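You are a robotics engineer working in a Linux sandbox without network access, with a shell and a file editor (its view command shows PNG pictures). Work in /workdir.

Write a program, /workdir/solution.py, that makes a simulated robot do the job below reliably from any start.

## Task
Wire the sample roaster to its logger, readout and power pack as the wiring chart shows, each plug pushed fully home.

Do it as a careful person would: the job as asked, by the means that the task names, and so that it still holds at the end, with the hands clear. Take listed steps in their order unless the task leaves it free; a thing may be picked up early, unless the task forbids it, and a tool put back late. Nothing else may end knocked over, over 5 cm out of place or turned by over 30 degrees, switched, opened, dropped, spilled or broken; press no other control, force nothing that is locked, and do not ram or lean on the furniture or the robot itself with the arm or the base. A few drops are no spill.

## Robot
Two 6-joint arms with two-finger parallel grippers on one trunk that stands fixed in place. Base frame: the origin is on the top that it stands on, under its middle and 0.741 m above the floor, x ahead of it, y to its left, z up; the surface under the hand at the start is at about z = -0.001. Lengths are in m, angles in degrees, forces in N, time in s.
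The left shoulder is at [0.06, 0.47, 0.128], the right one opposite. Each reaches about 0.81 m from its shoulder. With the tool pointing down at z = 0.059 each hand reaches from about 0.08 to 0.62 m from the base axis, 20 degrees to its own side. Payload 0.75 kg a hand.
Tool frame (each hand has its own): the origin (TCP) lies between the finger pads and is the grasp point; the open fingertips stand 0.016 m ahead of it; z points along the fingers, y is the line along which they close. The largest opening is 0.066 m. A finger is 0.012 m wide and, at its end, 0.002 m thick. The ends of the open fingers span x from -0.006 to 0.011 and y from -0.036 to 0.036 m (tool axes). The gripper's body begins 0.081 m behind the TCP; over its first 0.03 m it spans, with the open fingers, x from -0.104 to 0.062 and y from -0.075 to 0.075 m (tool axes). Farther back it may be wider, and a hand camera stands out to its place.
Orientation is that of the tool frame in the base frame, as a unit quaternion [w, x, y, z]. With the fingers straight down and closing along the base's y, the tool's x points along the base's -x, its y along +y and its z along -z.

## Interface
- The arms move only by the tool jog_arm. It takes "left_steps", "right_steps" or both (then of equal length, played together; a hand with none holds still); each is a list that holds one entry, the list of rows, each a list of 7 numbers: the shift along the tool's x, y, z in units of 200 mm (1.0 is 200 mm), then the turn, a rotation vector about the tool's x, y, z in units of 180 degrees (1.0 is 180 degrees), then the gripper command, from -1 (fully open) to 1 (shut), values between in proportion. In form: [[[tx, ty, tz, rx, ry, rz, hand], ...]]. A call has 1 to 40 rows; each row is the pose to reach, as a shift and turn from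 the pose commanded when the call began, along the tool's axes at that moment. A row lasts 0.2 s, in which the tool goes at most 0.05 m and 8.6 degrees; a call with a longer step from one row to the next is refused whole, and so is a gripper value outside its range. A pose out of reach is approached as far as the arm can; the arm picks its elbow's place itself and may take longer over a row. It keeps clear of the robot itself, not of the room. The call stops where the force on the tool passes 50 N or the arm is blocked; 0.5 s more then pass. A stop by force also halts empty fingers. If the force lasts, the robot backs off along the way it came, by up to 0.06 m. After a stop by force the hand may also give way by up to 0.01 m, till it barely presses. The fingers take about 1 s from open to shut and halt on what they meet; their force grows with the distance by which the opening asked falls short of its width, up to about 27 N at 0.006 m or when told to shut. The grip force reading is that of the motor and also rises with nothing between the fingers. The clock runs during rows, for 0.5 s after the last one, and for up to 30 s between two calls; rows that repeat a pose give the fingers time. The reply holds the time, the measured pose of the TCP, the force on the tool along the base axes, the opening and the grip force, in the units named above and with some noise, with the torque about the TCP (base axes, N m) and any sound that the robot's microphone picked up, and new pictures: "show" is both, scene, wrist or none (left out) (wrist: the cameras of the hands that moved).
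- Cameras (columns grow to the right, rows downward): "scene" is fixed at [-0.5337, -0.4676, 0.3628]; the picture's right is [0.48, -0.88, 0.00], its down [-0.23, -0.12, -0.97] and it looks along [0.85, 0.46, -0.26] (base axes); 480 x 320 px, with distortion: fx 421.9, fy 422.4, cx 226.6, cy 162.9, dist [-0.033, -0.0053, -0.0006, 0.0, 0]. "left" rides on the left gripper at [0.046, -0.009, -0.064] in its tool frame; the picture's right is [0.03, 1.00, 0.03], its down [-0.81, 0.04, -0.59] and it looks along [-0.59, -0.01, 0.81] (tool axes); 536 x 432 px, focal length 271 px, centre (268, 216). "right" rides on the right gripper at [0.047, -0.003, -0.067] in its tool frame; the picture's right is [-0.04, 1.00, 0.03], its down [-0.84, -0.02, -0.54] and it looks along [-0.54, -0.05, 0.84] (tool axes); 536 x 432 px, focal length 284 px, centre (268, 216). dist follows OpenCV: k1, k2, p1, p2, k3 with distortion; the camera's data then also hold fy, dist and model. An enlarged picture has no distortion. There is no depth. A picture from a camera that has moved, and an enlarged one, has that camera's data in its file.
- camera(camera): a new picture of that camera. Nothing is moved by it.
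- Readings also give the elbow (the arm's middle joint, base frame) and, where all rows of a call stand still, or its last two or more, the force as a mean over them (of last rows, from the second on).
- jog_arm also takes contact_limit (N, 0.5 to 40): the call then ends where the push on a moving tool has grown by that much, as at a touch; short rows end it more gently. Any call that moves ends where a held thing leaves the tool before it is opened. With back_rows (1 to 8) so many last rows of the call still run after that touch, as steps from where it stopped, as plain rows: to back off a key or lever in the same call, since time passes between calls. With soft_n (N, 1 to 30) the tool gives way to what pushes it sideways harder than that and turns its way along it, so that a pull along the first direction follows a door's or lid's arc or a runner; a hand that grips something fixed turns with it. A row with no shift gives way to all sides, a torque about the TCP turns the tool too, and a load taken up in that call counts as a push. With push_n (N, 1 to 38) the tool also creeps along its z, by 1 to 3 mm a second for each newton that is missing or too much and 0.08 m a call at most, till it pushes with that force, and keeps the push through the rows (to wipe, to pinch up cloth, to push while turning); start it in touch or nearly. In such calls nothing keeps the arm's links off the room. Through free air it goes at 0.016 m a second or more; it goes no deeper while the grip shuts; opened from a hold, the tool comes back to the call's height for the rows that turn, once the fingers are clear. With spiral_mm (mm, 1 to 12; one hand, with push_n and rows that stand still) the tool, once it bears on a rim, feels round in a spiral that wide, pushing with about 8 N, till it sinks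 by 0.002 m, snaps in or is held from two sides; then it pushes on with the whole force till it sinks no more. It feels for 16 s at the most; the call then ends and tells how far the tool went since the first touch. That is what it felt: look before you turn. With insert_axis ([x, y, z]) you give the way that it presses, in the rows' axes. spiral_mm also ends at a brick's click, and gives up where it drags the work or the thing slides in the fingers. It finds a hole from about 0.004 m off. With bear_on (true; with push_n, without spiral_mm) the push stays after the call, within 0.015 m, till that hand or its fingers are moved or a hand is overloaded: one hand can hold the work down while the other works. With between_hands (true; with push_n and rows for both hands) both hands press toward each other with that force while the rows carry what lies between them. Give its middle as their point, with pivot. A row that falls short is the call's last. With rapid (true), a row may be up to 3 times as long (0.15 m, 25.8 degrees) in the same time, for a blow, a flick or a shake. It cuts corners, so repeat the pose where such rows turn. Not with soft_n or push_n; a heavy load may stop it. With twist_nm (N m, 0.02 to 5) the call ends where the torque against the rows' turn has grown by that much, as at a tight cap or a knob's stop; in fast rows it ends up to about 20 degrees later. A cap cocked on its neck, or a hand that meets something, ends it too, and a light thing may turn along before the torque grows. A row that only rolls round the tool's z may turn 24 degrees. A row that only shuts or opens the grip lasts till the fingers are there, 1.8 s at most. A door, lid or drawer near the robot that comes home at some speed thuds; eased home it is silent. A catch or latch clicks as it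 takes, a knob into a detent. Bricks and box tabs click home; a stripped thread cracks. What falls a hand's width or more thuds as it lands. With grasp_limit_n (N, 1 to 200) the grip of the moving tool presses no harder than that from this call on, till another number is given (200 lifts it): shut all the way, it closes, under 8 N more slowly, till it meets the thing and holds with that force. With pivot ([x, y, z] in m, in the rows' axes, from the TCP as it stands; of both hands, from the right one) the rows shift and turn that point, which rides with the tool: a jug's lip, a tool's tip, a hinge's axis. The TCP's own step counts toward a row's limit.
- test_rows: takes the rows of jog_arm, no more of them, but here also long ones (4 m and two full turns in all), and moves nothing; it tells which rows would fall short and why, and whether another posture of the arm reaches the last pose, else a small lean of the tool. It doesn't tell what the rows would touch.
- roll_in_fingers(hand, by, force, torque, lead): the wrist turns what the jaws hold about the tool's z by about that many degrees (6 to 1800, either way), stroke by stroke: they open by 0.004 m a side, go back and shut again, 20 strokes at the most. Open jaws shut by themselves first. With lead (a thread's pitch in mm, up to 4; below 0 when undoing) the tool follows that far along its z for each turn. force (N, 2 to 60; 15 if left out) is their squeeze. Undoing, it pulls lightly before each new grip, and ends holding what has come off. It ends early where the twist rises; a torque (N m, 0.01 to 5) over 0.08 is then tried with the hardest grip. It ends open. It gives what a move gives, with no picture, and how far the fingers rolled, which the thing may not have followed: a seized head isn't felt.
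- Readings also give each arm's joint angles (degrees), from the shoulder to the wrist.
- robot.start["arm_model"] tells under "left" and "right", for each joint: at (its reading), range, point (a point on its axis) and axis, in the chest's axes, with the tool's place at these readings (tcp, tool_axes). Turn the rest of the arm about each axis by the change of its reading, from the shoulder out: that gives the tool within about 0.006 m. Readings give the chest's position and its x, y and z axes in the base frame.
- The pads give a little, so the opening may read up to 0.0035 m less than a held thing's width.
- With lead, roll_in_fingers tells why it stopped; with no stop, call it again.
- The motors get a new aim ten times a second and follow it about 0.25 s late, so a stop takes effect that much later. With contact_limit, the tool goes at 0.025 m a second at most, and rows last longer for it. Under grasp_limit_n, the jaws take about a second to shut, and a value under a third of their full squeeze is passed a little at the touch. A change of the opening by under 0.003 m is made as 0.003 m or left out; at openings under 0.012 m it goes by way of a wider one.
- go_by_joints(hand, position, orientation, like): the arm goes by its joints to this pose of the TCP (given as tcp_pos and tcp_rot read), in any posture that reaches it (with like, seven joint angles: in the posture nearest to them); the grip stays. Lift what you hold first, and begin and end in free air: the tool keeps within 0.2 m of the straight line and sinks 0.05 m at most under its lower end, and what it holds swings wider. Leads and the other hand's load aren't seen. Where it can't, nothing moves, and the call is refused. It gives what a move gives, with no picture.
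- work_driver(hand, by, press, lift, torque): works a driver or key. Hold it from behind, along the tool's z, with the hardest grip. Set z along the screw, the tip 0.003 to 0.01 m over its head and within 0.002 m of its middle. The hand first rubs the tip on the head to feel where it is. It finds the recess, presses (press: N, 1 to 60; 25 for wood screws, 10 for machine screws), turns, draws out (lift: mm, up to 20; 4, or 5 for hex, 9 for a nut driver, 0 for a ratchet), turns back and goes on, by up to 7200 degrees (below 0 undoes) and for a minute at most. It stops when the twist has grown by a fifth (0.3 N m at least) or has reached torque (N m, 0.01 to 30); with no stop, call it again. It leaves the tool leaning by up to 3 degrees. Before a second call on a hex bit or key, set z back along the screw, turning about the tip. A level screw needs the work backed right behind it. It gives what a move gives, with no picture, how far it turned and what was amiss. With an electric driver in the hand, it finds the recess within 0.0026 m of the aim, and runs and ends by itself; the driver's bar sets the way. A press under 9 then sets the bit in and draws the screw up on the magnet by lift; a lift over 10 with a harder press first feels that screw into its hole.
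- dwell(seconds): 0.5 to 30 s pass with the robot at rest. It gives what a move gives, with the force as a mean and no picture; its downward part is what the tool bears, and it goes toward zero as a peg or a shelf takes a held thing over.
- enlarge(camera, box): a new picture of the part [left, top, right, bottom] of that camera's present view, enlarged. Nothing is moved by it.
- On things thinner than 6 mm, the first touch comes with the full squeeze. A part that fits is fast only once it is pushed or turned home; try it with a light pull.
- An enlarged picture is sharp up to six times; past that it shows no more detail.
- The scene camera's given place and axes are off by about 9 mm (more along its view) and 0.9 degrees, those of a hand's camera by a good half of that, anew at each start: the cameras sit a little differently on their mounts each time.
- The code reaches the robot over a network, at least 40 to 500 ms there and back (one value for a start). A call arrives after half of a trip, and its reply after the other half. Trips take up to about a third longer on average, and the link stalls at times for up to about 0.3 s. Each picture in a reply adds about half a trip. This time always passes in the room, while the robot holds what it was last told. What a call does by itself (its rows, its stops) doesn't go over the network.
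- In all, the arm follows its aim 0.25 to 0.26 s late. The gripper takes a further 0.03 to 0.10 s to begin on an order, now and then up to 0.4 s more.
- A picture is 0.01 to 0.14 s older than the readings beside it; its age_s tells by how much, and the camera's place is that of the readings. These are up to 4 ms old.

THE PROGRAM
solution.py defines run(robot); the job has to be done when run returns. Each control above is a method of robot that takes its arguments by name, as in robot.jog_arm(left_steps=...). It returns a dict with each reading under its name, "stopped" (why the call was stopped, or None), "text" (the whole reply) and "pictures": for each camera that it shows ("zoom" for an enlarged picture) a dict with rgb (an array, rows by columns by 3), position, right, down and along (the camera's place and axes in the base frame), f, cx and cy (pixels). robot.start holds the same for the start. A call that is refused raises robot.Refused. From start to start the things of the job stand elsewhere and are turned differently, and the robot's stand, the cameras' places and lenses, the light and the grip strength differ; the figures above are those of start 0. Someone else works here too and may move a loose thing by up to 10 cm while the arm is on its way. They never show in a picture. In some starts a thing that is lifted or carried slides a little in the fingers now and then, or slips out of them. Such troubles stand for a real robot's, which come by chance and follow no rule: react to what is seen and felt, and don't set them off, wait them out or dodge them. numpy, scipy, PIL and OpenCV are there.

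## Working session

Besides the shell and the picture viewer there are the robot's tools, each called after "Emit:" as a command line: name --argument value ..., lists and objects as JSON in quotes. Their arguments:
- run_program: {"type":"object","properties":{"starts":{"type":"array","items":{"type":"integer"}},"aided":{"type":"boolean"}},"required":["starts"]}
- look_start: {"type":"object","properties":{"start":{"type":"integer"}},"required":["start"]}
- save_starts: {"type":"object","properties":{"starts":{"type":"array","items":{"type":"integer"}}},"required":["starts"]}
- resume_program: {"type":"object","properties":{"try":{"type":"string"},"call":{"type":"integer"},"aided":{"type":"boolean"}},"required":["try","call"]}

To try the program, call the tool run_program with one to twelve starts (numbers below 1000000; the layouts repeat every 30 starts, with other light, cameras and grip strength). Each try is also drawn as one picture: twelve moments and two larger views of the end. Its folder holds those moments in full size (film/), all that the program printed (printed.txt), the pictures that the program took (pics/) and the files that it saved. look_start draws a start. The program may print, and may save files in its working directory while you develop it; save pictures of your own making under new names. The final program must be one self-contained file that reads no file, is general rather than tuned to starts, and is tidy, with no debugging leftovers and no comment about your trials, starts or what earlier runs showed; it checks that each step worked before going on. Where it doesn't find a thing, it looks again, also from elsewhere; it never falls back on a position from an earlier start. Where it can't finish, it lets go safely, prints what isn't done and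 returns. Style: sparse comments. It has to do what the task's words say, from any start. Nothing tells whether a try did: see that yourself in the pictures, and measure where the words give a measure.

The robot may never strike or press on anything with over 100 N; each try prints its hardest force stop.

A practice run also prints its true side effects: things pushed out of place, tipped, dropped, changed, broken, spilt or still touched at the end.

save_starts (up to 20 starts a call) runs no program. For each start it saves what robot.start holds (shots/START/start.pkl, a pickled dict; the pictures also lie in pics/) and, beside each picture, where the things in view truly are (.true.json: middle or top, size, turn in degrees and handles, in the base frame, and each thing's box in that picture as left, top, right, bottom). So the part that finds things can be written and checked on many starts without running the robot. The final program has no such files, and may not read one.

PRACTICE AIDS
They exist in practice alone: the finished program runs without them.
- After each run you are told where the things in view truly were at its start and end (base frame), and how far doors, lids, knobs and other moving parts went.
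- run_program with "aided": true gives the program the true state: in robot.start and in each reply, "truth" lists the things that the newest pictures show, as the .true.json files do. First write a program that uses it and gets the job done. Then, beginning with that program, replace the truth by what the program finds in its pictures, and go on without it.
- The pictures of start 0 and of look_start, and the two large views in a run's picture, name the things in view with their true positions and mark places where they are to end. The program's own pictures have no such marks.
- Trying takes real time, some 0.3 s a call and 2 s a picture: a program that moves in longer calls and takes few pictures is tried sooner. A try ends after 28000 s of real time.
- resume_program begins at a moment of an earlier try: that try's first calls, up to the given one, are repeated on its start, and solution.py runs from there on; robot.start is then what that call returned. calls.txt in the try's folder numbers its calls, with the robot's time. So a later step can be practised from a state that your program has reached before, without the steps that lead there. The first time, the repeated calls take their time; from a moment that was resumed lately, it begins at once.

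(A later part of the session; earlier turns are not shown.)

View /workdir/tmp/m.png

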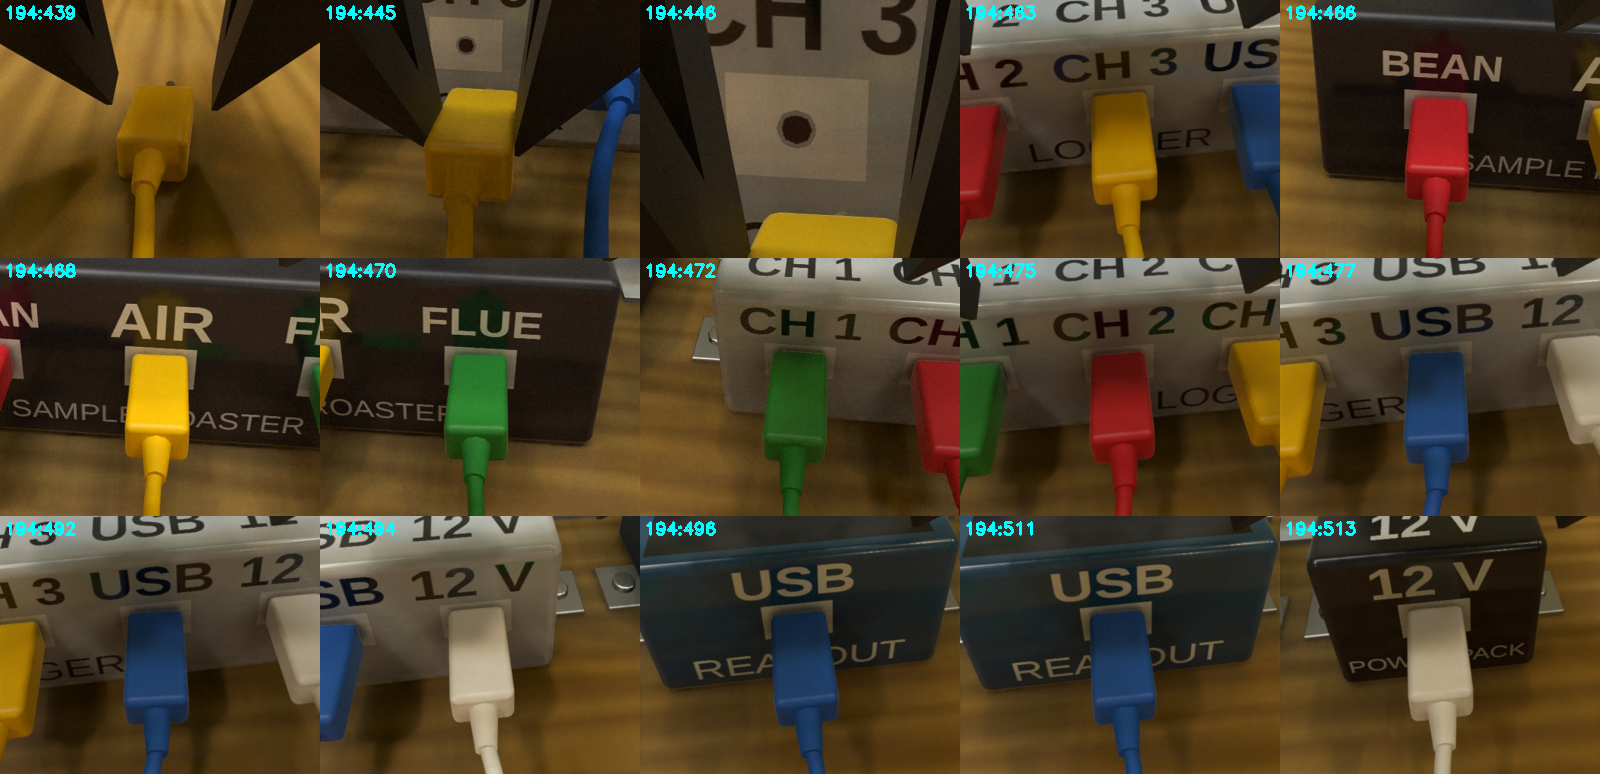

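View /workdir/runs/026_start190/film.png

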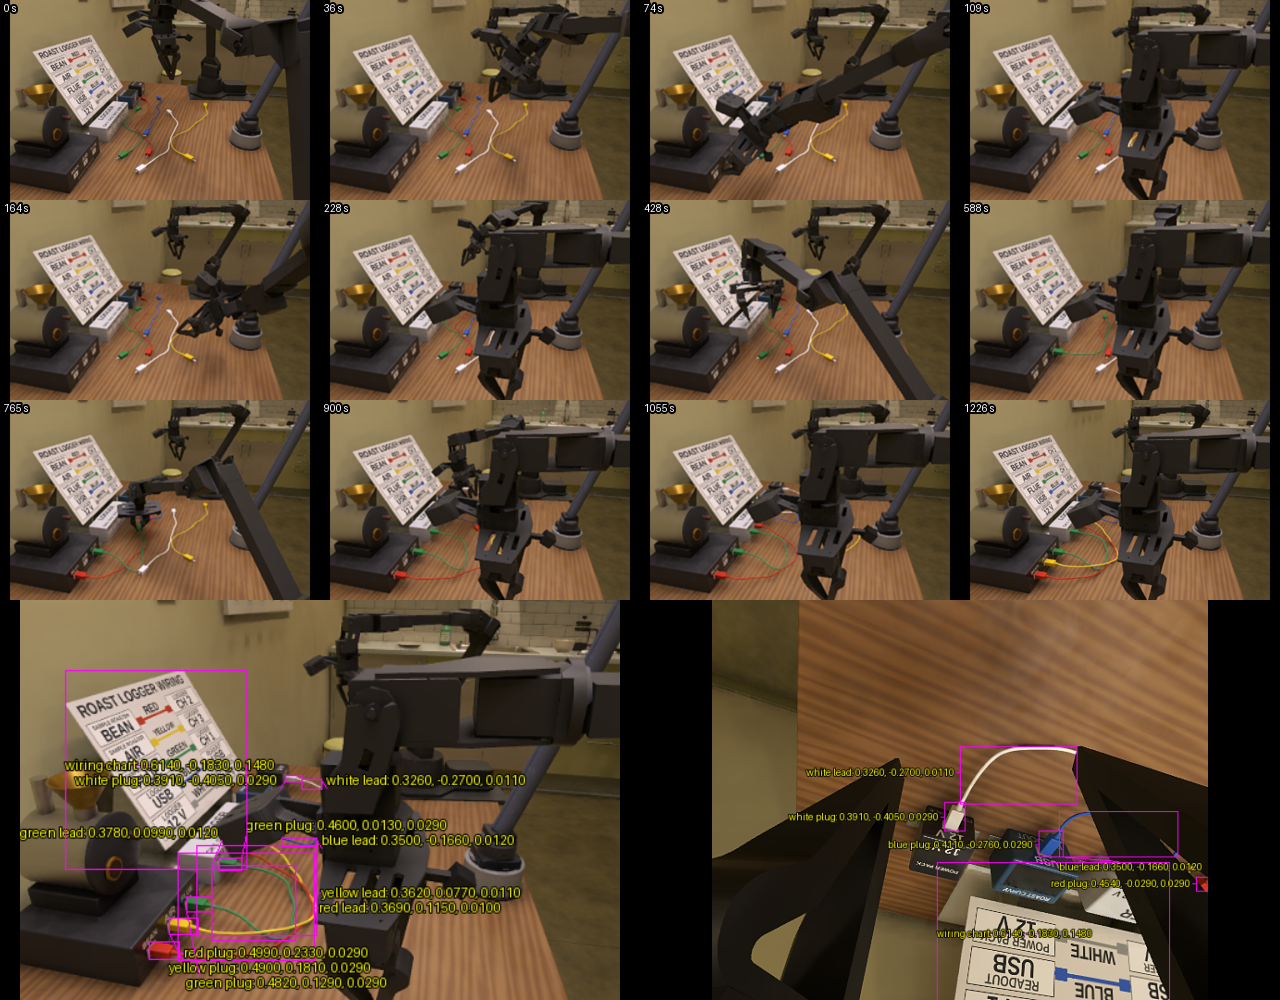

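```bash
cd /workdir; cmp solution.py old/final_v7.py && echo same; sed -n 1000,1500p solution.py
```

```text
same
    return tool_pose((0.24, arm.side * 0.42, 0.2), -arm.side * 15, -5)


def watch(arm, target, yaw, dip, distance, drops):
    """A list with the view of target from about that way, or an empty one if the arm cannot get there."""
    for aside, drop in itertools.product((0, -15, 15, -30, 30, -45), drops):
        tool = watch_pose(arm, target, yaw + aside * arm.side, dip, distance, drop)
        if arm.solve(tool) is not None:
            arm.go(tool)
            return [arm.look()]
    return []


def survey(arms):
    """Calibrates the arms and reads chart and labels. Returns the workplace and views of the bench."""
    left, right = arms
    far, above, near, reading = [], [], [], []
    left.go(parked(left))
    for shift in (0.0, -0.03, 0.02):
        try:
            for arm in (right, left):
                for x, y, z, *angles in FIRST_LOOKS[arm.name]:
                    arm.go(tool_pose((x, y + arm.side * abs(shift), z), *angles))
                    far.append(arm.look())
                for x, y in BENCH_LOOKS:
                    arm.go(tool_pose((x, arm.side * (y + abs(shift)), 0.25), 0, -18))
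                    above.append(arm.look())
                arm.go(parked(arm))
            (chart, on_chart), (fronts, _) = chart_and_fronts(calibrate(arms, far + above + reading))
            middle = np.mean(np.percentile(apply(inverse(fronts), on_chart)[:, 1], [1, 99])) + shift
            yaw, centre = heading(fronts[:3, 0]), apply(inverse(chart), apply(fronts, [0, middle, 0]))[1]
            for y in np.arange(0.22, 0.47, 0.06):
                near += watch(left, apply(fronts, [0, middle + y, 0.03]), yaw, 28, 0.17, (20, 0))
            left.go(parked(left))
            for y in np.arange(0.2, -0.29, -0.06):
                near += watch(right, apply(fronts, [0, middle + y, 0.03]), yaw, 28, 0.17, (20, 0))
            for y in (-0.16, -0.08, 0.02, 0.12):
                target = apply(chart, [0, centre + y, (0.16 + shift - chart[2, 3]) / chart[2, 2]])
                reading += watch(right, target, yaw, 22, 0.3, (8, -8))
            right.go(parked(right))
            points = calibrate(arms, far + above + near + reading)
            return interpret(arms, points, near, reading + far), above
        except FAILURES as trouble:
            last = trouble
            for arm in arms:
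                arm.go(parked(arm))
    raise Trouble(last)


def interpret(arms, points, socket_views, chart_views):
    (chart, _), (fronts, _) = chart_and_fronts(points)
    sockets = assign(read_chart(chart_views, chart), find_sockets(socket_views, fronts))
    white = {arm: paper_colour([view for view in chart_views if view.arm is arm], chart) for arm in arms}
    return Workplace(arms, fronts, chart, sockets, white)


# ---------------------------------------------------------------- what lies on the bench

CORD_RADIUS = 0.0022


def rolled(frame, angle):
    return frame @ pose(turn([angle, 0, 0]))


def patch(rear, front, right, left, step=0.001):
    x, y = np.mgrid[rear:front + step / 2:step, right:left + step / 2:step].reshape(2, -1)
    return np.c_[x, y, np.zeros_like(x)]


FOOTPRINT = patch(-0.012, 0.012, -0.007, 0.007)


class Plug:
    def __init__(self, colour, frame):
        self.colour, self.frame = colour, frame

    @property
    def place(self):
        return self.frame[:3, 3]

    def upright(self):
        """The frame for gripping: y across the two sides that stand steepest, and not far from level."""
        roll = np.arctan2(self.frame[2, 1], self.frame[2, 2])
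        return rolled(self.frame, np.clip((roll + np.pi / 4) % (np.pi / 2) - np.pi / 4, -0.2, 0.2) - roll)


class Bench:
    """The loose plugs, and a map of the leads' colours with a millimetre a cell, as last seen."""

    CORNER = np.array([-0.6, -1.0])

    def __init__(self, work, views):
        self.work, self.plugs, self.mistakes = work, [], []
        self.marks = np.zeros((1800, 2000), np.uint8)
        self.recent, self.lost_at = [], {}
        for view in views:
            self.note(view)

    def marks_at(self, places, colour):
        """Which of the places the lead of this colour takes up, and which the other leads."""
        cells = np.round((places[..., :2] - self.CORNER) * 1000).astype(int)
        marks = self.marks[cells[..., 0], cells[..., 1]]
        own = marks == COLOURS.index(colour) + 1
        return own, (marks > 0) & ~own

    def clutter(self, frame, area, colour):
        return self.marks_at(apply(frame, area), colour)[1].mean()

    def loose(self, colour):
        return [plug for plug in self.plugs if plug.colour == colour]

    def in_range(self, places, colour):
        """Where a loose plug of this colour can be at all."""
        ends = [socket for socket in self.work.sockets if socket.colour == colour]
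        aside = np.min([np.abs((places - socket.place) @ self.work.fronts[:3, 1]) for socket in ends], axis=0)
        return (aside < 0.48) & np.all([norm(places - socket.place) < 0.55 for socket in ends if socket.filled], axis=0)

    def trace(self, plug, length):
        """Frames 5 mm apart along the plug's cord, with x toward the plug."""
        line = patch(-0.014, -0.002, -0.001, 0.001)
        flanks = np.r_[line + [0, 0.007, 0], line - [0, 0.007, 0]]
        frames = [level_pose(apply(plug.frame, [-0.017, 0, 0]), heading(plug.frame[:3, 0]))]
        sure = covered = 0
        while len(frames) * 0.005 <= length and len(frames) < sure + 5 + min(covered, 5):
            trials = []
            for bend in (0, -7, 7, -15, 15, -25, 25, -38, 38):
                frame = frames[-1] @ level_pose((0, 0, 0), bend)
                on, beside = (self.marks_at(apply(frame, area), plug.colour)[0].mean() for area in (line, flanks))
                trials.append((on - beside - abs(bend) / 200, frame))
            merit, frame = max(trials, key=lambda trial: trial[0])
            frames[-1:] = frame, shifted(frame, -0.005 * frame[:3, 0])
            if merit > 0.35:
                sure, covered = len(frames) - 1, 0
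            else:
                covered += self.clutter(frame, line, plug.colour) > 0.3
        return frames[:sure]

    def mark(self, view, height):
        top = Top(view, self.work.level + height, self.work.white[view.arm], self.work.fronts)
        row, column = np.round((top.corner[:2] - self.CORNER) * 1000).astype(int)
        marks = self.marks[row:row + 600, column:column + 600]
        marks[top.seen] = 0
        for number, colour in enumerate(COLOURS):
            marks[top.leads[colour]] = number + 1
        return top

    def note(self, view):
        work, top = self.work, self.mark(view, BODY[2])
        expected = [plug for plug in self.plugs if top.shows(plug.place, 0.03)]
        self.plugs = [plug for plug in self.plugs if plug not in expected]
        seated = [(socket.colour, view.onto(view.project(socket.place - BODY[0] * work.ahead), top.corner, UP))
                  for socket in work.sockets if socket.filled]
        for colour in COLOURS:
            for _, frame in sorted(top.plugs(colour), key=lambda found: -found[0]):
                known = seated + self.mistakes + [(plug.colour, plug.place) for plug in self.plugs]
                if not top.shows(frame[:3, 3], 0.014) or not self.in_range(frame[:3, 3], colour) or any(
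                        other == colour and norm(place - frame[:3, 3]) < 0.016 for other, place in known):
                    continue
                both = [Plug(colour, frame @ level_pose((0, 0, 0), flip)) for flip in (0, 180)]
                cords = [len(self.trace(plug, 0.03)) or min(len(self.trace(plug, 0.055)), 3) for plug in both]
                if max(cords) >= 3:
                    self.plugs.append(both[np.argmax(cords)])
        for plug in expected:
            if all(norm(other.place - plug.place) > 0.025 for other in self.loose(plug.colour)):
                own, others = np.mean(self.marks_at(apply(plug.frame, FOOTPRINT), plug.colour), axis=1)
                if own > max(0.45 * (1 - others), 0.1):
                    self.plugs.append(plug)
                else:
                    self.lost_at[plug.colour] = plug.place
        self.recent.append(top)

    def get_above(self, place, arm=None, aside=0):
        """Brings a camera over a place. Returns the arm, or None."""
        work = self.work
        arm = arm or (work.busy if abs(place[1]) < 0.15 else None) or work.arms[0 if place[1] > 0 else 1]
        return (work.face(place, arm, (82, 72, 95, 108, 62), (0.22, 0.18), aside)
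                or work.face(place, arm, (72, 62, 52, 45), (0.15, 0.18, 0.22), aside))

    def look_down(self, place, arm=None, aside=0):
        arm = self.get_above(place, arm, aside)
        if arm:
            self.note(arm.look())
        return arm

    def search(self, colour, looks):
        """Follows the lead of this colour over the bench until its loose plugs are known."""
        work = self.work
        ends = [socket for socket in work.sockets if socket.colour == colour]
        places = apply(work.fronts, patch(-0.575, -0.025, -0.8, 0.8, 0.05)) + (work.level + BODY[2]) * UP
        places = places[(places[:, 0] > -0.06) & (np.abs(places[:, 1]) < np.where(places[:, 0] < 0.15, 0.38, 0.6))]
        places = places[self.in_range(places, colour)]
        for _ in range(looks):
            for top in self.recent:
                places = places[~top.shows(places, 0.04)]
            if len(self.loose(colour)) >= sum(not socket.filled for socket in ends) or not len(places):
                return
            seated = [socket.place for socket in ends if socket.filled]
            hints = seated + [self.lost_at.get(colour, [0.25, 0, 0])]
            lead = np.concatenate([top.places[::2, ::2][top.leads[colour][::2, ::2]] for top in self.recent] + [hints])
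            along = np.minimum(norm(lead - seated[0]), 0.35) if seated else 0
            place = places[np.exp(along / 0.06 - norm(places[:, None] - lead) / 0.02).sum(1).argmax()]
            places = places[norm(places - place) > 0]
            self.look_down(place)

    def inspect(self, plug, arm, aside):
        """Looks closely at where the plug was last seen, and returns it as it lies now."""
        for _ in range(3):
            arm = self.look_down(plug.place, arm, aside)
            near = [other for other in self.loose(plug.colour) if norm(other.place - plug.place) < 0.12]
            if not arm or not near:
                self.plugs = [other for other in self.plugs if other is not plug]
                raise Trouble(f'the {plug.colour} plug is no longer where it was')
            before, plug = plug, min(near, key=lambda other: norm(other.place - plug.place))
            if norm(plug.place - before.place) < 0.03:
                break
        view = arm.look(plug.place, 0.08)
        toward = apply(inverse(plug.frame), view.place)
        variants = either_way(y=0.002) + either_way(roll=np.pi / 2)[:1]
        variants += [np.r_[unit(toward) * height, 0, 0, 0] for height in (0.012, 0.026)]
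        frame, share = fit_plug([view], plug.frame, self.work.scale, (0.004, 0.004, 0.0015, 0.1, 0.1, 0.12), variants)
        if share >= 0.4:
            plug.frame = frame
        elif self.clutter(plug.frame, FOOTPRINT, plug.colour) < 0.3:
            self.plugs.remove(plug)
            self.mistakes.append((plug.colour, plug.place))
            raise Trouble(f'what looked like a {plug.colour} plug is none')
        return plug


# ---------------------------------------------------------------- planning

# The fingers' openings round a cord, across a plug and from end to end of its body.
ROUND_CORD, STRADDLE, END_TO_END = 0.02, 0.025, 0.038
LEAD_LENGTH = 0.38
# The fingers' ends and the room between them, with a margin; y is in parts of half the opening.
JAWS = np.array([(x, y, FINGERTIP[2] - up) for up in np.arange(0, 0.04, 0.003) for y in np.linspace(-1.35, 1.35, 23)
                 for x in np.arange(-0.004 - 0.44 * up, 0.0105 + 0.26 * up, 0.0015)])
SPOT = patch(-0.03, 0.035, -0.025, 0.025, 0.002)
SPINE = patch(-0.022, 0.012, -0.004, 0.004)


def grip_pose(lean, shift, reverse=False):
    """The tool in the frame of the plug that it holds."""
    tool = tool_pose((0, 0, 0), 180 * reverse, lean)
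    return shifted(tool, [shift, 0, 0.0008] - apply(tool, FINGERTIP))


def roll_in_hand(held):
    return np.arctan2(-held[1, 2], held[1, 1])


def wrapped(angle, middle=0):
    return middle + (angle - middle + 180) % 360 - 180


def swing(arm, held, start, goal):
    """By how many degrees the held plug turns about the vertical between two joint postures."""
    headings = [heading(arm.tool(q)[:3, :3] @ held[:3, 0]) for q in np.linspace(start, goal, 9)]
    return wrapped(np.diff(headings)).sum()


class Planner:
    """Chooses the order, the grips and the places."""

    def __init__(self, work, bench):
        self.work, self.bench = work, bench
        self.visits, self.tried, self.towed_at = [], [], []
        for colour in COLOURS:
            self.begin(colour)

    def begin(self, colour):
        for socket, winding in zip(self.sockets(colour, True, False), (110, -110)):
            socket.plug, socket.winding, socket.tows = None, winding, 0

    def sockets(self, colour, *filled):
        return [socket for socket in self.work.sockets if socket.colour == colour and socket.filled in filled]

    def outermost(self, sockets):
        return max(sockets, key=lambda socket: abs(self.work.local(socket.place)[1] - self.work.row[:, 1].mean()))

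    def tip(self, socket):
        return np.array([(BODY[0] + PIN_LENGTH[socket.kind]) * self.work.scale, 0, 0])

    def aim(self, socket, held, place):
        """The tool's pose with the tip of the held plug at that place in the socket's frame."""
        roll = roll_in_hand(held)
        held = rolled(held, -np.pi * np.round(roll / np.pi) if socket.kind == 'usb' else -roll)
        return socket.frame @ pose(place=place - self.tip(socket)) @ inverse(held)

    def can_seat(self, arm, held, socket, margin=0.003, reserve=4):
        far, home = (self.aim(socket, held, [depth, 0, 0]) for depth in (-0.024, PIN_LENGTH[socket.kind] + margin))
        return (abs(home[2, 1]) < 0.6 and -0.1 < home[:3, 2] @ self.work.ahead < 0.75
                and arm.solve(far, reserve) is not None and self.work.admits(arm, home, STRADDLE, 0.001, reserve))

    def winding(self, frame, socket):
        """The plug's heading from straight ahead, counted the way round that leaves no loop in its lead."""
        return wrapped(heading(frame[:3, 0]) - self.work.yaw, np.clip(socket.winding, -170, 170))

    def turns_right(self, arm, start, held, socket, tool, winding=0):
        """Whether the wrist turns the plug the right way round between a posture and a pose of that winding."""
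        goal = arm.solve(tool)
        now = self.winding(arm.tool(start) @ held, socket)
        return goal is not None and abs(now + swing(arm, held, start, goal) - winding) < 90

    def can_carry(self, arm, start, held, socket):
        return self.turns_right(arm, start, held, socket, self.aim(socket, held, [-0.024, 0, 0]))

    def seating_grips(self, socket):
        grips = itertools.product(self.work.arms, [grip_pose(lean, -0.003) for lean in range(10, 45, 5)])
        return [(arm, grip) for arm, grip in grips if self.can_seat(arm, inverse(grip), socket)]

    def arm_for(self, socket):
        able = [arm for arm, _ in self.seating_grips(socket)]
        return max(self.work.arms, key=lambda arm: able.count(arm) - norm(arm.points[0] - socket.place))

    def course(self, plug, socket):
        """Roughly how the plug's lead will run once the plug is in the socket."""
        mates = [other.frame for other in self.bench.loose(plug.colour) if other is not plug]
        seated = [apply(each.frame, [[-0.02, 0, 0], [-0.2, 0, 0]]) for each in self.sockets(plug.colour, True)]
        ends = seated + [apply(frame, [[-0.02, 0, 0], [-0.12, 0, 0]]) for frame in mates + [plug.frame]]
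        controls = np.r_[apply(socket.frame, [[-0.02, 0, 0], [-0.2, 0, 0]]), ends[0][::-1]]
        t = np.linspace(0, 1, 40)
        return np.c_[(1 - t) ** 3, 3 * t * (1 - t) ** 2, 3 * t ** 2 * (1 - t), t ** 3] @ controls

    def socket_for(self, plug):
        """A plug stays meant for the same socket; at first, that on the side to which its end of the lead points."""
        sockets, plugs = self.sockets(plug.colour, False), self.bench.loose(plug.colour)
        for socket, other in itertools.permutations(sockets, 2):
            apart = [norm(each.place - socket.plug.place) for each in plugs if socket.plug]
            if min(apart, default=1) < 0.12:
                return socket if plug is plugs[np.argmin(apart)] else other
        cord = self.bench.trace(plug, 0.2)
        pointing = plug.place - cord[-1][:3, 3] if cord else plug.frame[:3, 0]
        return sockets[0 if pointing @ self.work.fronts[:3, 1] > 0 else -1]

    def next_pair(self):
        """The lead nearest to the instruments first, unless it would then lie on other loose plugs.

        A lead's outer socket comes before its inner one, which draws the lead out from among the others.
        """
        work, pairs = self.work, []
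        for plug in self.bench.plugs:
            sockets = self.sockets(plug.colour, False)
            if not sockets:
                continue
            distance = min(-work.local(each.place)[0] for each in self.bench.loose(plug.colour))
            socket = self.socket_for(plug)
            outer = self.outermost(sockets)
            course = self.course(plug, socket)
            risk = sum(np.exp(-(norm((course - other.place)[:, :2]).min() / 0.04) ** 2)
                       for other in self.bench.plugs if other.colour != plug.colour)
            early = socket is not outer and outer.setbacks < 2
            waits = len(self.sockets(socket.waits_for, False)) > 1
            cost = distance + 0.15 * risk + 0.05 * (socket.setbacks + len(sockets)) + 0.5 * (early or waits)
            pairs.append((cost, plug, socket))
        if not pairs:
            self.bench.mistakes, self.bench.recent = [], []
            raise Trouble('no plug is found for the sockets that are left')
        return min(pairs, key=lambda pair: pair[0])[1:]

    def hindrance(self, tool, opening, colour, own_width):
        """How much of the room that the fingers need is taken up by leads."""
        points = JAWS * [1, opening / 2, 1]
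        height = np.interp(self.work.local(tool[:3, 3])[0], [-0.12, -0.06], [0.014, 0.03])
        points = points[apply(tool, points)[:, 2] < self.work.level + height]
        own, others = self.bench.marks_at(apply(tool, points), colour)
        return np.mean(others | own & (np.abs(points[:, 1]) > own_width / 2 + 0.005)) if len(points) else 0.0

    def visit(self, plug):
        """Counts a go at this plug. Returns how many were made before while it lay here."""
        self.visits.append((plug.colour, plug.place))
        return sum(colour == plug.colour and norm(place - plug.place) < 0.02 for colour, place in self.visits) - 1

    def exposed(self, plug):
        """Whether any cords beside the plug lie flat on the bench, where the fingertips pass over them."""
        return (self.bench.clutter(plug.upright(), SPINE, plug.colour) < 0.02
                and all(norm(other.place - plug.place) > 0.04 for other in self.bench.plugs if other is not plug)
                and all(norm(socket.place - plug.place) > 0.11 for socket in self.work.sockets if socket.filled))

    def gripping(self, plug, socket, tolerance, worst=np.inf):
        """The best arm and grip, by preference one that also suits the socket; None if there is none."""
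        tried = [choice for colour, place, choice in self.tried
                 if colour == plug.colour and norm(place - plug.place) < 0.02]
        options, favourite = [], self.arm_for(socket)
        margin, winding = 0.004 + 0.002 * min(len(tried), 3), self.winding(plug.frame, socket)
        tolerance, weight = (0.25, 2.5) if self.exposed(plug) and not tried else (tolerance, 10)
        for choice in itertools.product(self.work.arms, (30, 25, 35, 20, 40, 15, 10, 0, -15, -25),
                                        (0, -0.004, 0.003, -0.008, 0.008), (False, True)):
            arm, lean, shift, reverse = choice
            grip = grip_pose(lean, shift, reverse)
            tool = plug.upright() @ grip
            hindrance = self.hindrance(tool, STRADDLE, plug.colour, 2 * BODY[1])
            if hindrance > tolerance or tool[2, 0] < -0.72 or not all(
                    self.work.admits(arm, shifted(tool, up * UP), STRADDLE, margin, 3) for up in (0, 0.04)):
                continue
            q, held, detour = arm.solve(tool), inverse(tool) @ plug.frame, 0
            if reverse or not self.can_seat(arm, held, socket) or not self.can_carry(arm, q, held, socket):
                halfway = level_pose(plug.place + 0.04 * UP, self.work.yaw + winding / 2) @ grip
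                detour = 1 if self.turns_right(arm, q, held, socket, halfway, winding / 2) else 1.7
            elif not all(self.can_seat(arm, pose(turn([0, slip, 0]) @ held[:3, :3], held[:3, 3]), socket, 0, 0)
                         for slip in (-0.13, 0.13)):
                detour = 0.15
            detour += 0.15 * (1 + len(tried)) * (arm.solve(shifted(tool, 0.05 * UP), 5) is None)
            again = sum((arm is other[0]) * (0.2 + 0.2 * (abs(lean - other[1]) < 8)) + 0.2 * (shift == other[2])
                        for other in tried)
            options.append((weight * hindrance + abs(lean - 27) / 80 + abs(shift) * 25 + 0.05 * (arm is not favourite)
                            + detour + 0.2 * reverse + again, choice))
        cost, choice = min(options, key=lambda option: option[0], default=(np.inf, None))
        if cost >= worst:
            return None
        self.tried.append((plug.colour, plug.place, choice))
        return choice[0], grip_pose(*choice[1:])

    def within_cord(self, place, origin, colour, length):
        """Whether a point of a lead that is plugged in at its other end can be taken from origin to that place."""
        return all(norm(place - socket.place) < max(length, norm(origin - socket.place) - 0.01)
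                   for socket in self.sockets(colour, True))

    def spot_cost(self, spot, origin, socket):
        """What speaks against leaving the socket's plug there."""
        place = spot[:3, 3]
        x, y, _ = self.work.local(place)
        if x > -0.06 or y > self.work.row[0, 1] or not self.within_cord(place, origin, socket.colour, 0.24):
            return np.inf
        return 0.2 * norm(place - socket.place) + 3 * self.bench.clutter(spot, SPOT, socket.colour)

    def within_grasp(self, spot, arm, grip):
        return all(self.work.admits(arm, spot @ level_pose(lift * UP, turned) @ grip, STRADDLE, 0.008)
                   for turned, lift in ((20, 0.05), (-20, 0.05), (0, 0)))

    def resting_pose(self, arm, held, socket, near):
        """Where to lay the held plug so that it can be taken to its socket: the tool's pose and the plug's."""
        work, now, roll = self.work, arm.tool() @ held, roll_in_hand(held)
        square = rolled(held, -roll)
        square = rolled(square, np.pi * (square[2, 2] > 0))
        tilts = [0]
        if socket.kind == 'usb' and abs(np.sin(roll)) > 0.4:
            tilts = sorted((0.8, -0.8), key=lambda tilt: round(abs(np.sin(roll + tilt)), 1), reverse=socket.lays % 2)
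        spots, yaw = [], self.winding(now, socket)
        for x, y in patch(-0.28, -0.08, -0.24, 0.24, 0.025)[:, :2] + [0, work.local(near)[1]]:
            place = apply(work.fronts, [x, y, work.level + BODY[2] * work.scale])
            for winding in yaw * np.array([1, 0.6, 0.3, 0]):
                spot = level_pose(place, work.yaw + winding)
                cost = self.spot_cost(spot, now[:3, 3], socket) + 0.5 * norm(place - near)
                back, aside, _ = np.abs(apply(inverse(socket.frame), place))
                cost += 0.6 * min(socket.lays, 1) * (aside + max(back - 0.2, 0))
                if cost < np.inf:
                    spots.append((cost + abs(winding) / 2000, spot, winding))
        seating = self.seating_grips(socket)

        def ready(spot):
            return any(self.within_grasp(spot, other, grip)
                       and self.can_carry(other, other.solve(spot @ grip), inverse(grip), socket)
                       for other, grip in seating)

        def reachable(spot):
            return any(self.within_grasp(spot, other, grip_pose(0, 0)) for other in work.arms)

        for suits, urge in ((ready, 0), (reachable, 1)):
            spots.sort(key=lambda entry: entry[0] + urge * (abs(entry[2]) / 300 + norm(entry[1][:3, 3] - socket.place)))
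            for (_, spot, winding), tilt in itertools.product(spots, tilts):
                tool = shifted(rolled(spot, tilt), (0.014 if tilt else 0.002) * UP) @ inverse(square)
                if (work.admits(arm, tool, STRADDLE, 0.01) and self.turns_right(arm, arm.q, held, socket, tool, winding)
                        and suits(spot)):
                    return tool, spot
        raise Trouble(f'there is no free spot for the {socket.colour} plug')

    def snare(self, plug):
        """How far along the plug's cord it meets a lead that lifting the plug may hook it with, and which lead.

        That is a finished lead close by the plug or, with the other plug in, one whose sockets lie off to one side.
        """
        own, crossings = self.sockets(plug.colour, True, False), [(0.0, '')]
        cord, spot = self.bench.trace(plug, 0.16), patch(-0.003, 0.004, -0.001, 0.001)
        for colour in COLOURS:
            apart = [other.place[1] - socket.place[1] for other in self.sockets(colour, True, False) for socket in own]
            stretch = [] if self.sockets(colour, False) else cord[:10]
            if self.sockets(plug.colour, True) and (min(apart) > 0.06 or max(apart) < -0.06):
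                stretch = cord
            crossings += [(0.005 * number, colour) for number, frame in enumerate(stretch, 1)
                          if self.bench.marks_at(apply(frame, spot), colour)[0].mean() > 0.3]
        return max(crossings)

    def towing(self, plug, socket, beyond=0.0):
        """An arm, where it takes the plug's cord, where it pulls it to and where the plug will be; or None.

        beyond: how far along the cord the place lies that the plug has to get past.
        """
        work, cord, options, holds = self.work, self.bench.trace(plug, 0.25), [], {}
        for number, frame in list(enumerate(cord))[1 + round(beyond / 0.005)::2]:
            hold, tail = frame[:3, 3], 0.017 + 0.005 * number
            awkward = 0.04 * (number < 3) + 0.1 * sum(norm(hold - place) < 0.012 for place in self.towed_at)
            for aside, length in itertools.product(range(-90, 91, 30), (0.04, 0.06, 0.09, 0.12, 0.16, 0.21)):
                pull = length * turn(UP * np.radians(aside)) @ unit((hold - plug.place) * [1, 1, 0])
                chord = (hold + pull - plug.place) * [1, 1, 0]
                moved = norm(chord) - tail
                if moved < 0.025 or not self.within_cord(hold + pull, hold, plug.colour, 0.32 - tail):
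                    continue
                spot = level_pose(plug.place + moved * unit(chord), heading(-chord))
                track = patch(0, length, -0.008, 0.008, 0.002)
```

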